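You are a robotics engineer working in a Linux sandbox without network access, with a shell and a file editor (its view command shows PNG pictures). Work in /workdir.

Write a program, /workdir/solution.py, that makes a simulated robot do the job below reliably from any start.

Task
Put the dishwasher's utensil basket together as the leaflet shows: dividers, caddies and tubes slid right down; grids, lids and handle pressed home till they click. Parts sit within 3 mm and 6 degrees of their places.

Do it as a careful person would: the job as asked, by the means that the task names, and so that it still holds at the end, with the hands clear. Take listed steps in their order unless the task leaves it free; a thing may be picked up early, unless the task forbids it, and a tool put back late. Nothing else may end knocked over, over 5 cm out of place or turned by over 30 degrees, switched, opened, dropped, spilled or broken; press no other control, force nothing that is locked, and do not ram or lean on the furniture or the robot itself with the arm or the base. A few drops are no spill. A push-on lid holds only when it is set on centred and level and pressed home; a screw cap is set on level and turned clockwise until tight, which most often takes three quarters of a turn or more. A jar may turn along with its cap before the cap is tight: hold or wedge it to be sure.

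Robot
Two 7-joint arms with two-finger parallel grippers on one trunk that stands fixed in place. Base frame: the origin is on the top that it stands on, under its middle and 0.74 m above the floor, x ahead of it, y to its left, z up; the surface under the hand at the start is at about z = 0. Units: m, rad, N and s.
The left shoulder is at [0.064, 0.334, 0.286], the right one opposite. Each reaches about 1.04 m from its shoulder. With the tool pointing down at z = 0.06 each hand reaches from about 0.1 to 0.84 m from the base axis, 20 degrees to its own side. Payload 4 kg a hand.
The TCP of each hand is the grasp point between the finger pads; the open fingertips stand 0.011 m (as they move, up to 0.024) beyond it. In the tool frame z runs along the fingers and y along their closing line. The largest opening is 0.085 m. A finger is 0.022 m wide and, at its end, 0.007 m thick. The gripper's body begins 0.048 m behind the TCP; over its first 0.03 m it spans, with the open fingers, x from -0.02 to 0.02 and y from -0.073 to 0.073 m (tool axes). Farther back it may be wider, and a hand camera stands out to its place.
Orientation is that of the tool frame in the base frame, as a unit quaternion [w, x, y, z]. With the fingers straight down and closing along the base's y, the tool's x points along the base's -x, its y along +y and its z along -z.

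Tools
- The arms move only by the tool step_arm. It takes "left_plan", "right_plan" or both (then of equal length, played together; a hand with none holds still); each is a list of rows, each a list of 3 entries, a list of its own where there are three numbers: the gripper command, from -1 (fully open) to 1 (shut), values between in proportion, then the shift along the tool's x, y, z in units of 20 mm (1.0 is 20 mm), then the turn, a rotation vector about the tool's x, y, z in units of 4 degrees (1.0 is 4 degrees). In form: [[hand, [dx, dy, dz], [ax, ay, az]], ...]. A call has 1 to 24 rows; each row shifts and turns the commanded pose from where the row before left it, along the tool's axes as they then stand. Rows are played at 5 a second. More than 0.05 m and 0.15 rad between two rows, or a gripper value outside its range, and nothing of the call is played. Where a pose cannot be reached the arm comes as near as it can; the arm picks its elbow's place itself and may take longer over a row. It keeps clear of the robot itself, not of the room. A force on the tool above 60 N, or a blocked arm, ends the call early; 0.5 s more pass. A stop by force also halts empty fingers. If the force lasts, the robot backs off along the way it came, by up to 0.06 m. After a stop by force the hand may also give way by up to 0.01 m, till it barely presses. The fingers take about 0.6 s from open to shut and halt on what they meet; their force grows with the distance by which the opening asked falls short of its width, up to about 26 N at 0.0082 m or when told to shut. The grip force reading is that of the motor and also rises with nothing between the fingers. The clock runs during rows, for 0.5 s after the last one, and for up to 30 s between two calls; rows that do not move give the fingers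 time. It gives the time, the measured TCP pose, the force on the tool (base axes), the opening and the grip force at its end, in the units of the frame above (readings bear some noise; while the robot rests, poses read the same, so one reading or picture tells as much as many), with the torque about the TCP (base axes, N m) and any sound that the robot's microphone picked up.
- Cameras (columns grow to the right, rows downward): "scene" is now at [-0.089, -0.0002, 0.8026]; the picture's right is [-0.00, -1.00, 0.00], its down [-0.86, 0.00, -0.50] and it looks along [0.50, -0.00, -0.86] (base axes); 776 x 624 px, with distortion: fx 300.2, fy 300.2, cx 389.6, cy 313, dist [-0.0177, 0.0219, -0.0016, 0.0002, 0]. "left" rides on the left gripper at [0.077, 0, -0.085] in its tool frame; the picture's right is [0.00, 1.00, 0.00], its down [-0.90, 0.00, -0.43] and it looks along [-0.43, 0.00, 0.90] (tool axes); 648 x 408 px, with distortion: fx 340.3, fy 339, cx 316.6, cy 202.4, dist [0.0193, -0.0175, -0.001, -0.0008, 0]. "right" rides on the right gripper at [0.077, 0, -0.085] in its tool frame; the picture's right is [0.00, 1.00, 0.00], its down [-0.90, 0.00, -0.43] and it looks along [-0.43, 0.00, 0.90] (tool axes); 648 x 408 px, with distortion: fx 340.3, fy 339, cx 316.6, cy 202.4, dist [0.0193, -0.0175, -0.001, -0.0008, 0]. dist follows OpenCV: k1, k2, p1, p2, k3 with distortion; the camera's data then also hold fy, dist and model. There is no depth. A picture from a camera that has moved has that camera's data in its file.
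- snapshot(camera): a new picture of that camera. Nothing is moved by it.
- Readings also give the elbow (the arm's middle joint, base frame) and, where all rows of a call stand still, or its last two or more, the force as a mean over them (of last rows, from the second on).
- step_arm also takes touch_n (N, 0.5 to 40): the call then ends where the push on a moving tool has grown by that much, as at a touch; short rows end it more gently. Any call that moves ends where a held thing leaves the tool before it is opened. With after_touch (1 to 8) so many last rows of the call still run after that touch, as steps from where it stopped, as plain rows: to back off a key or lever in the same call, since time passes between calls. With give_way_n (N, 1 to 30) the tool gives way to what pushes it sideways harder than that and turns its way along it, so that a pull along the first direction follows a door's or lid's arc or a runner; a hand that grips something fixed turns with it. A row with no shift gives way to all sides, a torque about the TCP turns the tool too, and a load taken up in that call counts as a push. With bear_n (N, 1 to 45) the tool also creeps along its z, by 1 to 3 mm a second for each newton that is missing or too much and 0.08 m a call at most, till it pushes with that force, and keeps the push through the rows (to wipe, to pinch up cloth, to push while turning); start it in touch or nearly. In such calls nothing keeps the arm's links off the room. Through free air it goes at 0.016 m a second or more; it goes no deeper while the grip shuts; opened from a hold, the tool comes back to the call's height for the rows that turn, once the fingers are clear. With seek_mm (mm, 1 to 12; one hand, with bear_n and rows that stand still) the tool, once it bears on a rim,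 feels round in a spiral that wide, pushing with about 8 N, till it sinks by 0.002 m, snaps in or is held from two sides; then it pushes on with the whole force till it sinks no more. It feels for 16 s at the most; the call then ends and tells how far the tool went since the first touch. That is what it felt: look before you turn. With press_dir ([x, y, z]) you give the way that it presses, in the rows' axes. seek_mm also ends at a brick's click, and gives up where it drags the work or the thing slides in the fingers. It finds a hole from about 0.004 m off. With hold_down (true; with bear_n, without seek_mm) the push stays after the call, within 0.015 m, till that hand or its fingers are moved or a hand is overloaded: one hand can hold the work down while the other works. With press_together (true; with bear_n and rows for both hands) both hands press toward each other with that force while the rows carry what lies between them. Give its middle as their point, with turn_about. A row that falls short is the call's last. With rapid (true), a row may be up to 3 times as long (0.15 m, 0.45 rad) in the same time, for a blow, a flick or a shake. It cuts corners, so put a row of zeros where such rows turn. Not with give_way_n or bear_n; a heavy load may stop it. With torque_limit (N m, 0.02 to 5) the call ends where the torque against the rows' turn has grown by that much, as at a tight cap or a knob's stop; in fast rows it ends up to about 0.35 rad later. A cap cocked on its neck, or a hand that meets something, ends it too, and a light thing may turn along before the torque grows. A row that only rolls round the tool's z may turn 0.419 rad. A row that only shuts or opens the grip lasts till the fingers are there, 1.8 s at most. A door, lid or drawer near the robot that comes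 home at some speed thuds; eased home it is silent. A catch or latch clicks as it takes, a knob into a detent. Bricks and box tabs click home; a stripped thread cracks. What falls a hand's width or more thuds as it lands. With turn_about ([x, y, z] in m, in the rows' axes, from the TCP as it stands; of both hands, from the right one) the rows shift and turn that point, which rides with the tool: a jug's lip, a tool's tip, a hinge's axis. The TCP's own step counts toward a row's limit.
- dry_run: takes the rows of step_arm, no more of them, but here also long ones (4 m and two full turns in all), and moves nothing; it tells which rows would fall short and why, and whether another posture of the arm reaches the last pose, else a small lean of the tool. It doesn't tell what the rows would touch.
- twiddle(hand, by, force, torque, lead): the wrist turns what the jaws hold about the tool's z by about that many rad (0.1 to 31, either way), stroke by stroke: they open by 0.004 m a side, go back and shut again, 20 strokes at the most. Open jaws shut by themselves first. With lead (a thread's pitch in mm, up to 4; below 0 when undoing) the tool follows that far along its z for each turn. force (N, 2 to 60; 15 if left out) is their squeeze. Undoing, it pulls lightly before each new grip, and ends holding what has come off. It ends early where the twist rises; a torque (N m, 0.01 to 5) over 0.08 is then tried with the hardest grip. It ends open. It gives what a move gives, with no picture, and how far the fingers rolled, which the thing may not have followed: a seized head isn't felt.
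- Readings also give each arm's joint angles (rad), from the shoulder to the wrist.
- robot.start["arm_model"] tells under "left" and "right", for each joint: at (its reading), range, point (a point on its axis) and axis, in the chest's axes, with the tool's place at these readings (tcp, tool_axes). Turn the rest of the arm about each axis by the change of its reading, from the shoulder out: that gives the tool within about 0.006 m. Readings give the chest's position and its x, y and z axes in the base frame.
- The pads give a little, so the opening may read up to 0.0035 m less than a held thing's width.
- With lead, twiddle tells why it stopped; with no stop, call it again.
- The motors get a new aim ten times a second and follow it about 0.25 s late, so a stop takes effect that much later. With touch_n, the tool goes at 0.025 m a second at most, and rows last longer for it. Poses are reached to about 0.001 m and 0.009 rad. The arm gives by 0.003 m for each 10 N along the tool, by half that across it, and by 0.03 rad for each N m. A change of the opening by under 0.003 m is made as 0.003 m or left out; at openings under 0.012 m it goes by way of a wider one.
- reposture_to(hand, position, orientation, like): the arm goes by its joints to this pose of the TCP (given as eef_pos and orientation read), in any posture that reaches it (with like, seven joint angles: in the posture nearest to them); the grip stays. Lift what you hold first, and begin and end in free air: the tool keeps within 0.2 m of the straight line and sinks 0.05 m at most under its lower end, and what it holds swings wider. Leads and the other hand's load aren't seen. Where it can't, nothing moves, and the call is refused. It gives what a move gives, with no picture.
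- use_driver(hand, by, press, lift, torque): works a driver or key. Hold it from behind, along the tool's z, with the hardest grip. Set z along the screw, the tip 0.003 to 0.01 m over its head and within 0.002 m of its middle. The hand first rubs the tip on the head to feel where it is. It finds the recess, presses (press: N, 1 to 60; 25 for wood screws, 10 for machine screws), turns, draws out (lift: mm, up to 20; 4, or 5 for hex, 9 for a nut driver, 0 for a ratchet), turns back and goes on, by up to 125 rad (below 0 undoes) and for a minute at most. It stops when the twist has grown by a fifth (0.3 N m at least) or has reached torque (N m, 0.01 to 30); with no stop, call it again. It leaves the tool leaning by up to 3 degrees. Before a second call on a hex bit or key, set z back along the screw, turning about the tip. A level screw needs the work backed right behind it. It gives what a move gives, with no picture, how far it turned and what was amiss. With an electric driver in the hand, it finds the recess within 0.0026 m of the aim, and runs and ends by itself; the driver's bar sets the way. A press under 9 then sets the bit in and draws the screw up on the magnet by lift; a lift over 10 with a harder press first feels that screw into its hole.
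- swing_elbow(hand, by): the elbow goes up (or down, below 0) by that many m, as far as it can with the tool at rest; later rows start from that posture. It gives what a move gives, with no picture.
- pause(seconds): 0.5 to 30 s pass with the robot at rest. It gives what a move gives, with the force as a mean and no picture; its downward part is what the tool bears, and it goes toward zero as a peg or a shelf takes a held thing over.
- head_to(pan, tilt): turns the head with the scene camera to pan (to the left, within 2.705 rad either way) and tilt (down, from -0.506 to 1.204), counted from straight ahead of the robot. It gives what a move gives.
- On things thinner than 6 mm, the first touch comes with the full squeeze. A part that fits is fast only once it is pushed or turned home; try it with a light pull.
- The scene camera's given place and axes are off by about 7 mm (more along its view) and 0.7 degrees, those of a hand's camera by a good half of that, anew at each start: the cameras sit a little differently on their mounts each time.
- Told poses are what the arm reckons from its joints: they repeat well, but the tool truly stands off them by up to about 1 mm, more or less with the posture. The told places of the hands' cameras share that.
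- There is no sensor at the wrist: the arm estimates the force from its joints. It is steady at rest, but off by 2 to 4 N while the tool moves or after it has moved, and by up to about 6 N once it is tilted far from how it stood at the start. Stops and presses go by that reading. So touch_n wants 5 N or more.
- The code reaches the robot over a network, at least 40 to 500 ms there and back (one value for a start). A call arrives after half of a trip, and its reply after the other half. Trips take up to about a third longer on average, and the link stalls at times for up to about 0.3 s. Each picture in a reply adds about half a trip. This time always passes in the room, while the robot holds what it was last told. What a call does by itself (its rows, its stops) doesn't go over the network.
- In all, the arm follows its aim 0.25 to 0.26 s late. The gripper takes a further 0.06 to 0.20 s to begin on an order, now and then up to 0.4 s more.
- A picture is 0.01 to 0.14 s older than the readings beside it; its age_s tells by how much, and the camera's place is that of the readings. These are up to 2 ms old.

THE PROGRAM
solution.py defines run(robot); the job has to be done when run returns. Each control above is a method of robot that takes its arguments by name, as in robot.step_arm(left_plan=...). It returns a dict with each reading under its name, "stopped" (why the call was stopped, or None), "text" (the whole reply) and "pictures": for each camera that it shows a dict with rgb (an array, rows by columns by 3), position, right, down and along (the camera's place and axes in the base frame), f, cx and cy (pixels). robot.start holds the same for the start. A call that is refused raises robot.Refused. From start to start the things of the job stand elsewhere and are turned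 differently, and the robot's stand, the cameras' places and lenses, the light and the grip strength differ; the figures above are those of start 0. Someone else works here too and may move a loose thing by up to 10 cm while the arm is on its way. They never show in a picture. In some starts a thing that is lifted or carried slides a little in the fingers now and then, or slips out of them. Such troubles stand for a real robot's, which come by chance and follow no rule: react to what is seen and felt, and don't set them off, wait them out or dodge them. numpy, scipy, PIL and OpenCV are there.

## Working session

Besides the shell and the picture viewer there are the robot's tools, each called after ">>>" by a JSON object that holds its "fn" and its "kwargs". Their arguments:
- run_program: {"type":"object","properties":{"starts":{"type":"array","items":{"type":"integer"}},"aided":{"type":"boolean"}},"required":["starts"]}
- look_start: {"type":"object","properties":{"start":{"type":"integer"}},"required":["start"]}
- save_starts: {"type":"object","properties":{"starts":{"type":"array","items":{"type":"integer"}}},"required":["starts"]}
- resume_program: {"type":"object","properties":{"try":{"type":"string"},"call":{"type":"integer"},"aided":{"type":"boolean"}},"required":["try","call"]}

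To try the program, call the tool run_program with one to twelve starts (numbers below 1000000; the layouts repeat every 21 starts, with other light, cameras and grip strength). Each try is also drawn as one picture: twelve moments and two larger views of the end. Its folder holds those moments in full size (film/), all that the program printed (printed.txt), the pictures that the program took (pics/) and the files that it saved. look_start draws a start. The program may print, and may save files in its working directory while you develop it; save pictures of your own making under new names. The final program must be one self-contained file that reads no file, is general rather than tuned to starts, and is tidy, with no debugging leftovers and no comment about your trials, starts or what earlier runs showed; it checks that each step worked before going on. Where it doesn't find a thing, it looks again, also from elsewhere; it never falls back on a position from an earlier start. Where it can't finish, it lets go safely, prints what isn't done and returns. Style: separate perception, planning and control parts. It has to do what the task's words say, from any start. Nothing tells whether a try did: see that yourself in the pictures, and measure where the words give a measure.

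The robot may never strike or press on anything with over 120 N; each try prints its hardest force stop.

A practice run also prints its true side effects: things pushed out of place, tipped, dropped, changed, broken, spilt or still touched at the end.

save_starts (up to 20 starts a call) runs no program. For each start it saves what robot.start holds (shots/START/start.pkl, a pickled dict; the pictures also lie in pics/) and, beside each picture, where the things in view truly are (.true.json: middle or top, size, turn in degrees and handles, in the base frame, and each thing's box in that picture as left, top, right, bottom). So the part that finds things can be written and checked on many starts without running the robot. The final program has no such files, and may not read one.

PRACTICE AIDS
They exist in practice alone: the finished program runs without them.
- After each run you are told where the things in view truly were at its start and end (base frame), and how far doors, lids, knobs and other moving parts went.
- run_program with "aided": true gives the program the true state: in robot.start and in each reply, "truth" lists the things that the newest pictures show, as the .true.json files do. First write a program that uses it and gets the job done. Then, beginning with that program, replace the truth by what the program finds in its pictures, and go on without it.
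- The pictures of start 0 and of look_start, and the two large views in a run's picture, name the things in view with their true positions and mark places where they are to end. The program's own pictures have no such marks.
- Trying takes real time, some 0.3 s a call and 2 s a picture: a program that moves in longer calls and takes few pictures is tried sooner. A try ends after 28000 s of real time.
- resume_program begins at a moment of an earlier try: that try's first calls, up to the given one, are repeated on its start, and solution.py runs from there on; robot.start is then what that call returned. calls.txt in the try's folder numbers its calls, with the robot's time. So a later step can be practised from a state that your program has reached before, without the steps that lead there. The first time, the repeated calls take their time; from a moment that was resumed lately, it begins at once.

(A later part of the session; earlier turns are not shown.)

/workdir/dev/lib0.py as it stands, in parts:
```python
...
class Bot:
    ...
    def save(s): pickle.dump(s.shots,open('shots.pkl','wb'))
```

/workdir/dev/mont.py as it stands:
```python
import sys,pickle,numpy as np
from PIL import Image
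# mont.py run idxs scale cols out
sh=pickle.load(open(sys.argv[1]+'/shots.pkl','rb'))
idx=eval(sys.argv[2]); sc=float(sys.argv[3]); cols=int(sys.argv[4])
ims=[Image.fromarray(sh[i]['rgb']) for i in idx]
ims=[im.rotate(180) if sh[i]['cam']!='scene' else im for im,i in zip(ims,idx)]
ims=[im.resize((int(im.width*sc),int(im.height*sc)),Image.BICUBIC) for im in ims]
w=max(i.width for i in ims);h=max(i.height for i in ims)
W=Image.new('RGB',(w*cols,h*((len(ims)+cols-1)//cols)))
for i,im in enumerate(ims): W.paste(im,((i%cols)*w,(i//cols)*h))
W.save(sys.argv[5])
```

```bash
cd /workdir; head -38 runs/004_start0/printed.txt | cut -c1-190; python3 dev/mont.py runs/004_start0 "[4,5,6,7]" 1.4 2 view/a.png; python3 dev/mont.py runs/004_start0 "[9,10,11,16]" 1.4 2 view/b.png
```

```text
0 right [ 0.36 -0.33  0.25] err [-0.2 -0.4 -0.2] [ 0.1  0.1 -0.2] [ 0.12  0.05  0.14  2.01 -0.01  1.09  2.11] t 13.6 [-0.8, 1.5, 0.6]
0 left [0.42 0.06 0.25] err [-0.4 -0.1 -0.2] [-0.1  0.   0. ] [ 0.65  0.38  0.01  1.57 -0.    1.19  2.5 ] t 16.1 [-1.6, -0.3, 2.1]
0 left [0.458 0.048 0.18 ] err [ 0.6 -0.1  0.2] [0.3 0.3 0.1] [ 0.57  0.55 -0.07  1.54  0.04  1.06  2.79] t 17.4 [-0.8, -0.7, 1.0]
1 left [0.434 0.092 0.18 ] err [-0.3  0.2  0.3] [-0.  -0.3  0.2] [ 0.8   0.45  0.34  1.73 -0.17  0.98  1.47] t 21.0 [-1.8, 0.1, 0.4]
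2 left [0.39  0.068 0.18 ] err [0.5 0.5 0.2] [-0.3  0.2 -0.2] [ 1.18  0.47  0.74  1.81 -0.38  1.01  0.01] t 24.5 [-0.2, -2.9, -0.7]
3 left [0.414 0.024 0.18 ] err [-0.4 -0.5  0.1] [ 0.3 -0.4 -0.1] [ 1.38  0.7   1.12  1.66 -0.66  1.21 -1.39] t 28.1 [-0.1, 0.7, 0.6]
4 left [0.442 0.116 0.125] err [-0.3  0.5 -0.7] [0.2 0.1 0.1] [ 1.17  0.72  1.05  1.83 -0.73  1.04 -1.1 ] t 29.8 [-2.1, -1.1, 1.0]
5 left [0.454 0.155 0.125] err [ 0.3 -0.5  0.2] [-0.   0.1 -0.3] [ 0.66  0.69  0.83  1.87 -0.97  1.23 -0.61] t 31.6 [-0.9, -0.4, 2.0]
6 left [0.413 0.192 0.125] err [-0.9 -0.4 -0.3] [-0.1  0.1  0.3] [ 0.95  0.39  0.73  2.19 -0.53  0.53  0.46] t 35.2 [-2.1, -2.5, 0.0]
7 left [ 0.34  -0.047  0.125] err [0.1 0.3 0.1] [ 0.2 -0.1  0.2] [ 1.55  0.61  0.81  1.87 -0.51  0.73 -0.21] t 37.6 [-1.1, 0.0, 1.6]
8 left [ 0.394 -0.039  0.125] err [0.6 0.7 0.4] [-0.   0.2 -0.2] [1.26 0.85 0.46 1.32 0.01 1.29 0.96] t 41.2 [-0.5, -0.2, 0.5]
9 left [0.432 0.111 0.125] err [ 0.1 -0.2 -1. ] [-0.5  0.1  0.1] [ 0.43  0.6  -0.12  1.69  0.03  1.    2.89] t 44.7 [-1.4, 1.1, 0.0]
10 left [0.412 0.117 0.125] err [-0.3  0.4  0.7] [-0.  -0.3  0.1] [ 0.56  0.36 -0.05  2.15  0.27  0.38  2.59] t 46.7 [-1.2, -0.1, 0.0]
11 left [0.523 0.083 0.125] err [ 0.4 -0.4 -1.3] [0.2 0.2 0.1] [ 0.45  0.56 -0.11  1.78  0.23  0.56  2.72] t 48.2 [-0.8, -0.4, 0.0]
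12 left [0.401 0.009 0.125] err [-0.6  0.2  0.1] [ 0.3 -0.2  0.1] [ 0.59  0.67 -0.21  1.56  0.08  1.06  2.63] t 50.0 [-1.2, 0.5, 1.4]
13 left [0.381 0.016 0.125] err [ 0.5  0.5 -0.2] [-0.3  0.2 -0.2] [ 0.83  0.44 -0.05  2.01  0.34  0.49  2.29] t 51.7 [-1.5, -1.3, 0.0]
14 left [ 0.492 -0.018  0.125] err [ 0.2 -0.1  0. ] [ 0.2  0.1 -0. ] [ 0.68  0.62 -0.08  1.66  0.27  0.64  2.5 ] t 53.3 [-0.9, -0.7, 0.0]
15 left [0.508 0.032 0.125] err [-0.4 -0.5  0.6] [-0.2 -0.3 -0.1] [ 0.56  0.58 -0.11  1.74  0.28  0.59  2.58] t 54.7 [-1.0, -1.2, 0.2]
16 left [0.514 0.03  0.125] err [ 0.5  0.5 -0.5] [0.3 0.1 0.2] [ 0.44  0.91 -0.23  1.07  0.11  1.41  2.79] t 56.5 [-1.1, 0.1, 0.7]
17 left [0.316 0.323 0.2  ] err [0.2 0.5 0.3] [ 0.  0. -0.] [-0.1   0.15  0.09  2.12 -0.21  1.06  2.5 ] t 62.0 [-2.0, -0.2, 2.4]
18 left [0.298 0.298 0.113] err [ 0.1 -0.2 -0. ] [ 0.  -0.2  0.3] [ 0.34  0.25 -0.29  2.52  0.87  0.56  0.76] t 66.5 [-1.1, -0.1, 0.2]
19 left [0.29 0.25 0.19] err [-0.2  0.3  0.3] [-0.   0.3 -0.2] [ 0.24  0.23 -0.46  2.12  0.36  1.12  0.49] t 71.2 [-2.2, -0.8, 1.2]
20 left [0.275 0.264 0.12 ] err [-0.  -0.3  0.5] [-0.1  0.1  0.1] [-0.13  0.3  -0.06  2.34 -0.37  0.76 -0.58] t 78.1 [-1.8, -1.1, 2.0]
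21 left [0.304 0.266 0.113] err [ 0.3 -0.1 64.3] [-0.1  0.2 -0. ] [-0.33 -0.12 -0.3   2.53 -0.52  0.5  -2.07] t 84.2 [-0.9, -1.9, 0.9]
22 left [0.267 0.372 0.1  ] err [1.1 0.1 1.3] [0.3 0.5 0.3] [-2.   -0.78 -1.51  2.53 -0.91  0.74 -0.29] t 93.7 [-0.9, -0.6, 1.5]
23 left [0.271 0.408 0.114] err [ -2.7 -18.6  -3.9] [  9.3  42.5 152.3] [-3.05 -0.27 -2.4   2.44 -0.46  0.64  3.08] t 101.9 [-0.8, -0.5, 0.9]
24 left [0.284 0.413 0.114] err [-15.9 -23.7  -3. ] [ -6.   35.6 107.6] [-3.03 -0.26 -2.4   2.44 -0.44  0.63  3.06] t 103.1 [-1.9, -1.1, 0.9]
25 left [0.291 0.424 0.114] err [-21.3 -35.2  -1.9] [-17.   27.4  63.9] [-3.06 -0.25 -2.44  2.44 -0.43  0.62  3.06] t 104.3 [-2.1, -0.2, 0.4]
26 left [0.416 0.417 0.136] err [-112.7  -19.8   83.4] [  -1.4  -62.2 -137.5] [-2.79 -1.18 -0.95  2.1  -0.78  2.05 -3.06] t 120.5 [0.0, -0.9, 2.2]
27 left [0.406 0.357 0.229] err [-0.9 -0.6 -0.5] [-0.  -0.1 -0.1] [-2.5  -0.5  -1.83  1.87 -0.62  1.34 -0.54] t 129.8 [-1.6, -2.0, 0.2]
28 left [0.386 0.333 0.228] err [5.8 8.7 0.2] [ -3.2  -2.  -90.4] [-2.46 -1.25 -0.95  1.93 -0.99  2.05 -3.06] t 137.3 [-1.8, -0.7, -0.2]
29 left [0.382 0.213 0.206] err [ 0.1 -0.1  0.3] [ 0.4  0.2 -0.2] [-1.86 -0.55 -2.34  1.83  0.2   1.14  1.12] t 150.5 [-1.1, -2.5, -0.8]
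30 left [0.365 0.233 0.209] err [-0.5  0.2  0.1] [ 0.1  0.2 -0.4] [-1.59 -1.4  -0.84  2.23 -1.04  1.48 -2.96] t 162.6 [-0.2, -1.2, 0.7]
31 left [0.429 0.287 0.19 ] err [ 0.   0.4 -0.7] [ 0.3  0.  -0.1] [-2.38 -1.05 -1.45  1.74 -0.96  1.82 -2.81] t 166.6 [-1.1, 0.0, 0.7]
32 left [0.358 0.255 0.209] err [-0.9  0.6 -0.5] [-0.   0.4 -0.1] [-1.6  -0.9  -0.89  2.49 -1.18  1.21 -1.8 ] t 171.2 [-0.3, -0.1, -0.1]
33 left [0.35 0.35 0.3 ] err [ 0.6 -0.8  0.1] [0.1 0.1 0.2] [-2.2  -0.89 -0.99  1.88 -0.73  1.78 -2.94] t 174.2 [-1.7, -1.2, 0.1]
33 right [ 0.365 -0.3    0.222] err [0.8 0.4 0.6] [ 0.2 -0.1  0.1] [ 0.06  0.21  0.07  1.94 -0.11  1.15  2.68] t 175.9 [-0.3, -1.5, 0.6]
34 right [ 0.31  -0.315  0.222] err [-0.8  0.5 -0.7] [-0.1  0.  -0. ] [ 0.04 -0.09  0.17  2.26 -0.18  0.91  1.29] t 179.4 [0.6, 0.1, 0.8]
```

View /workdir/view/a.png

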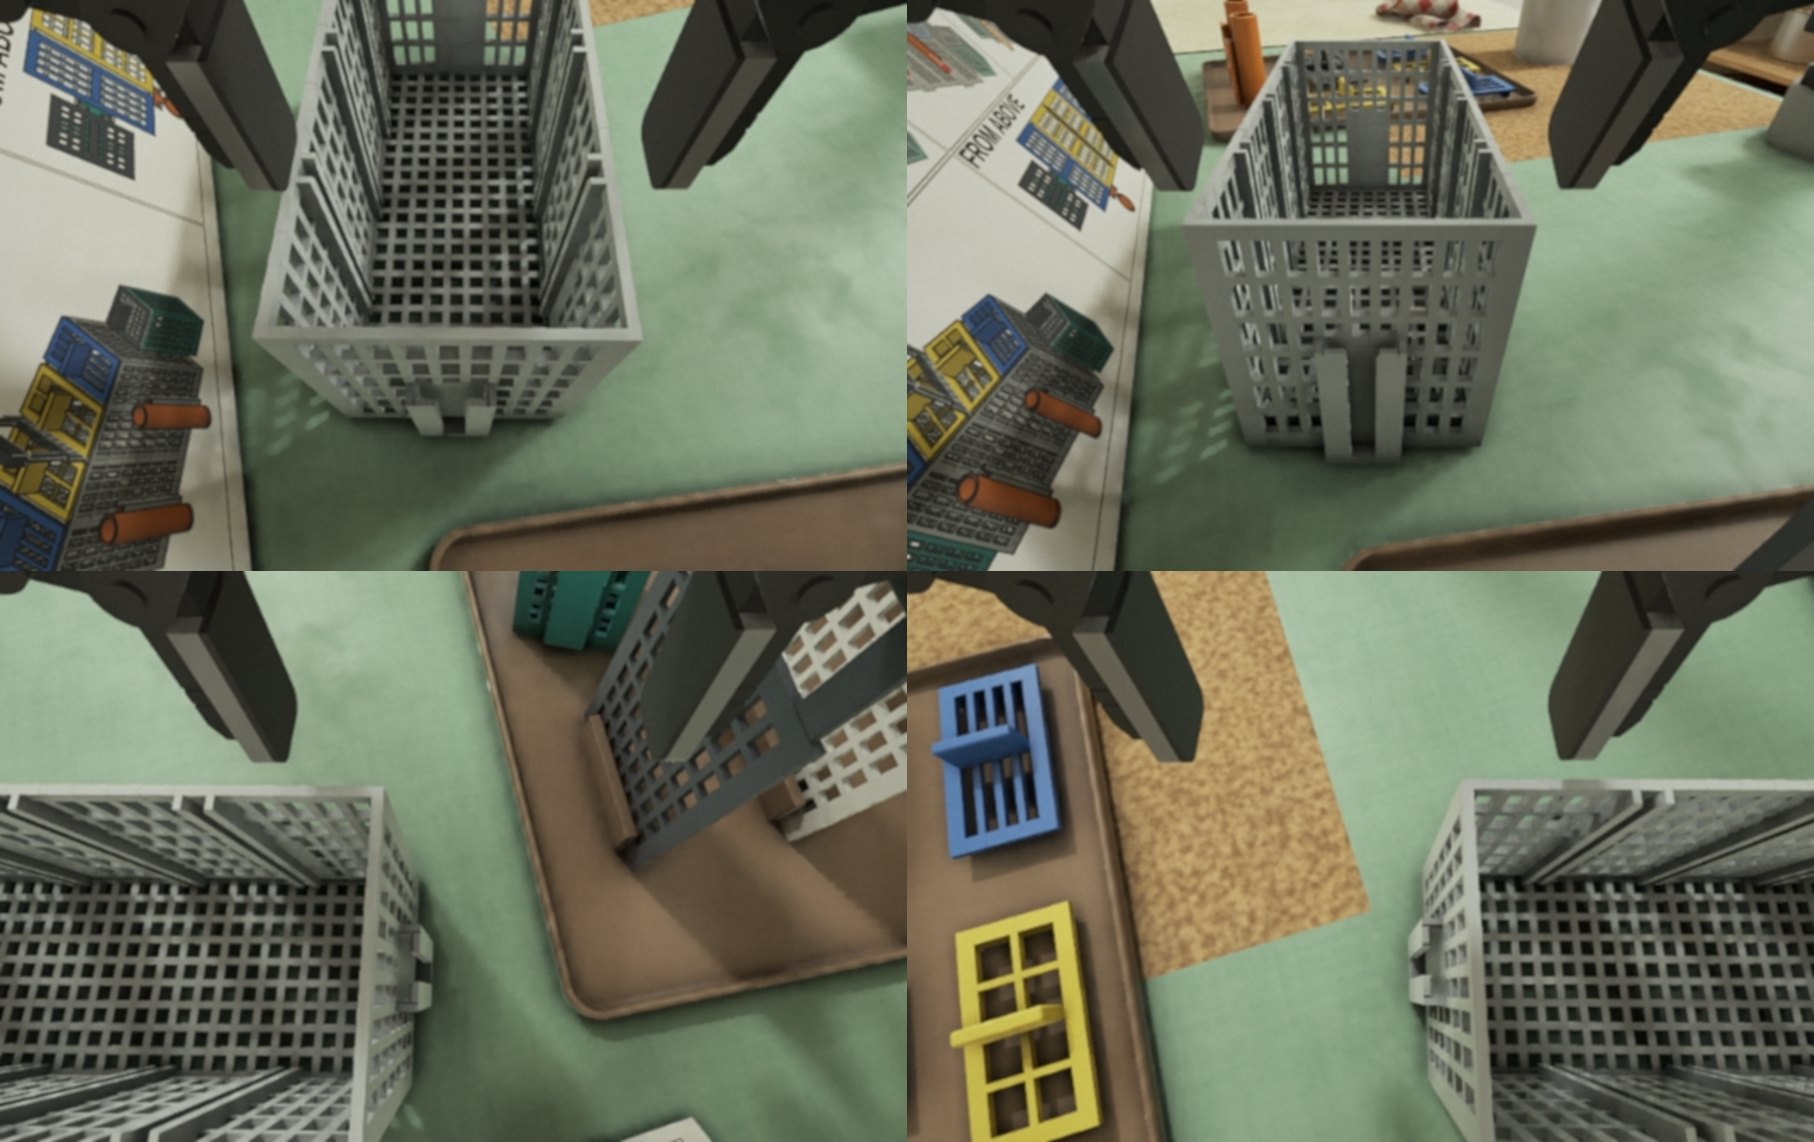

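View /workdir/view/b.png

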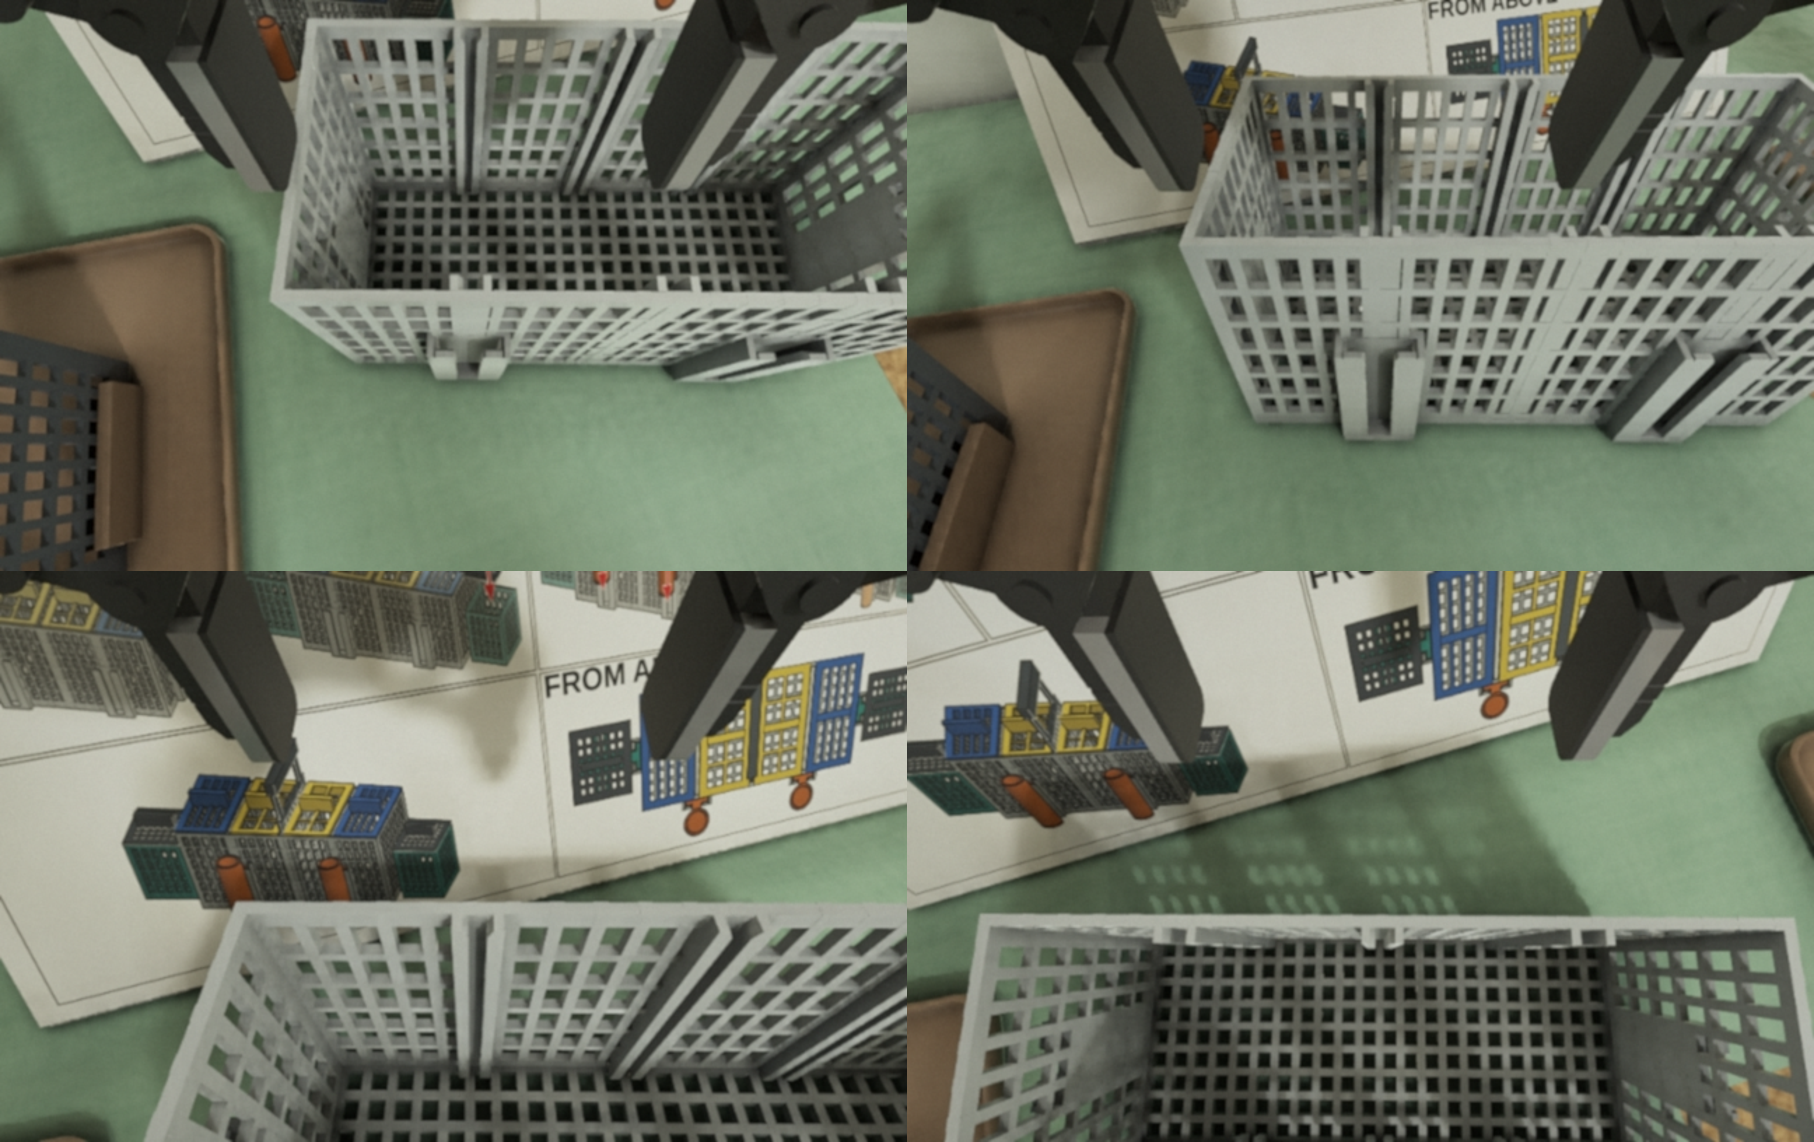

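```bash
cd /workdir; python3 dev/mont.py runs/004_start0 "[18,20,22,21]" 1.4 2 view/a.png; python3 dev/mont.py runs/004_start0 "[27,29,30,31]" 1.4 2 view/b.png
cat > dev/crop.py <<'E'
import sys,pickle,numpy as np
from PIL import Image
# crop.py run "[(idx,cx,cy),..]" (coords in the 180-rotated picture) w h scale cols out
sh=pickle.load(open(sys.argv[1]+'/shots.pkl','rb'))
L=eval(sys.argv[2]); w,h=int(sys.argv[3]),int(sys.argv[4]); sc=float(sys.argv[5]); cols=int(sys.argv[6])
ims=[Image.fromarray(sh[i]['rgb']).rotate(180).crop((x-w//2,y-h//2,x+w//2,y+h//2)).resize((int(w*sc),int(h*sc)),Image.BICUBIC) for i,x,y in L]
w,h=ims[0].size
W=Image.new('RGB',(w*cols,h*((len(ims)+cols-1)//cols)))
for i,im in enumerate(ims): W.paste(im,((i%cols)*w,(i//cols)*h))
W.save(sys.argv[7])
E
python3 dev/crop.py runs/004_start0 "[(i,331,270) for i in (36,37,38,39,40,41,42,43,48,49)]" 240 270 1.6 5 view/c.png; ls -la --time-style=full-iso runs/004_start0 runs/003_start0 | grep -E "solution|printed|film.png"
```

```text
-rw-r--r-- 1 agent agent 1032698 1970-01-01 00:00:00.000000000 +0000 film.png
-rw-r--r-- 1 agent agent    4810 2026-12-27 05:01:39.831133350 +0000 printed.txt
-rw-r--r-- 1 agent agent    2849 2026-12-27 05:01:28.993277696 +0000 solution.py
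-rw-r--r-- 1 agent agent  1311131 1970-01-01 00:00:00.000000000 +0000 film.png
-rw-r--r-- 1 agent agent     7207 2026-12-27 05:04:48.491396675 +0000 printed.txt
-rw-r--r-- 1 agent agent     7121 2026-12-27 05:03:14.434185741 +0000 solution.py
```

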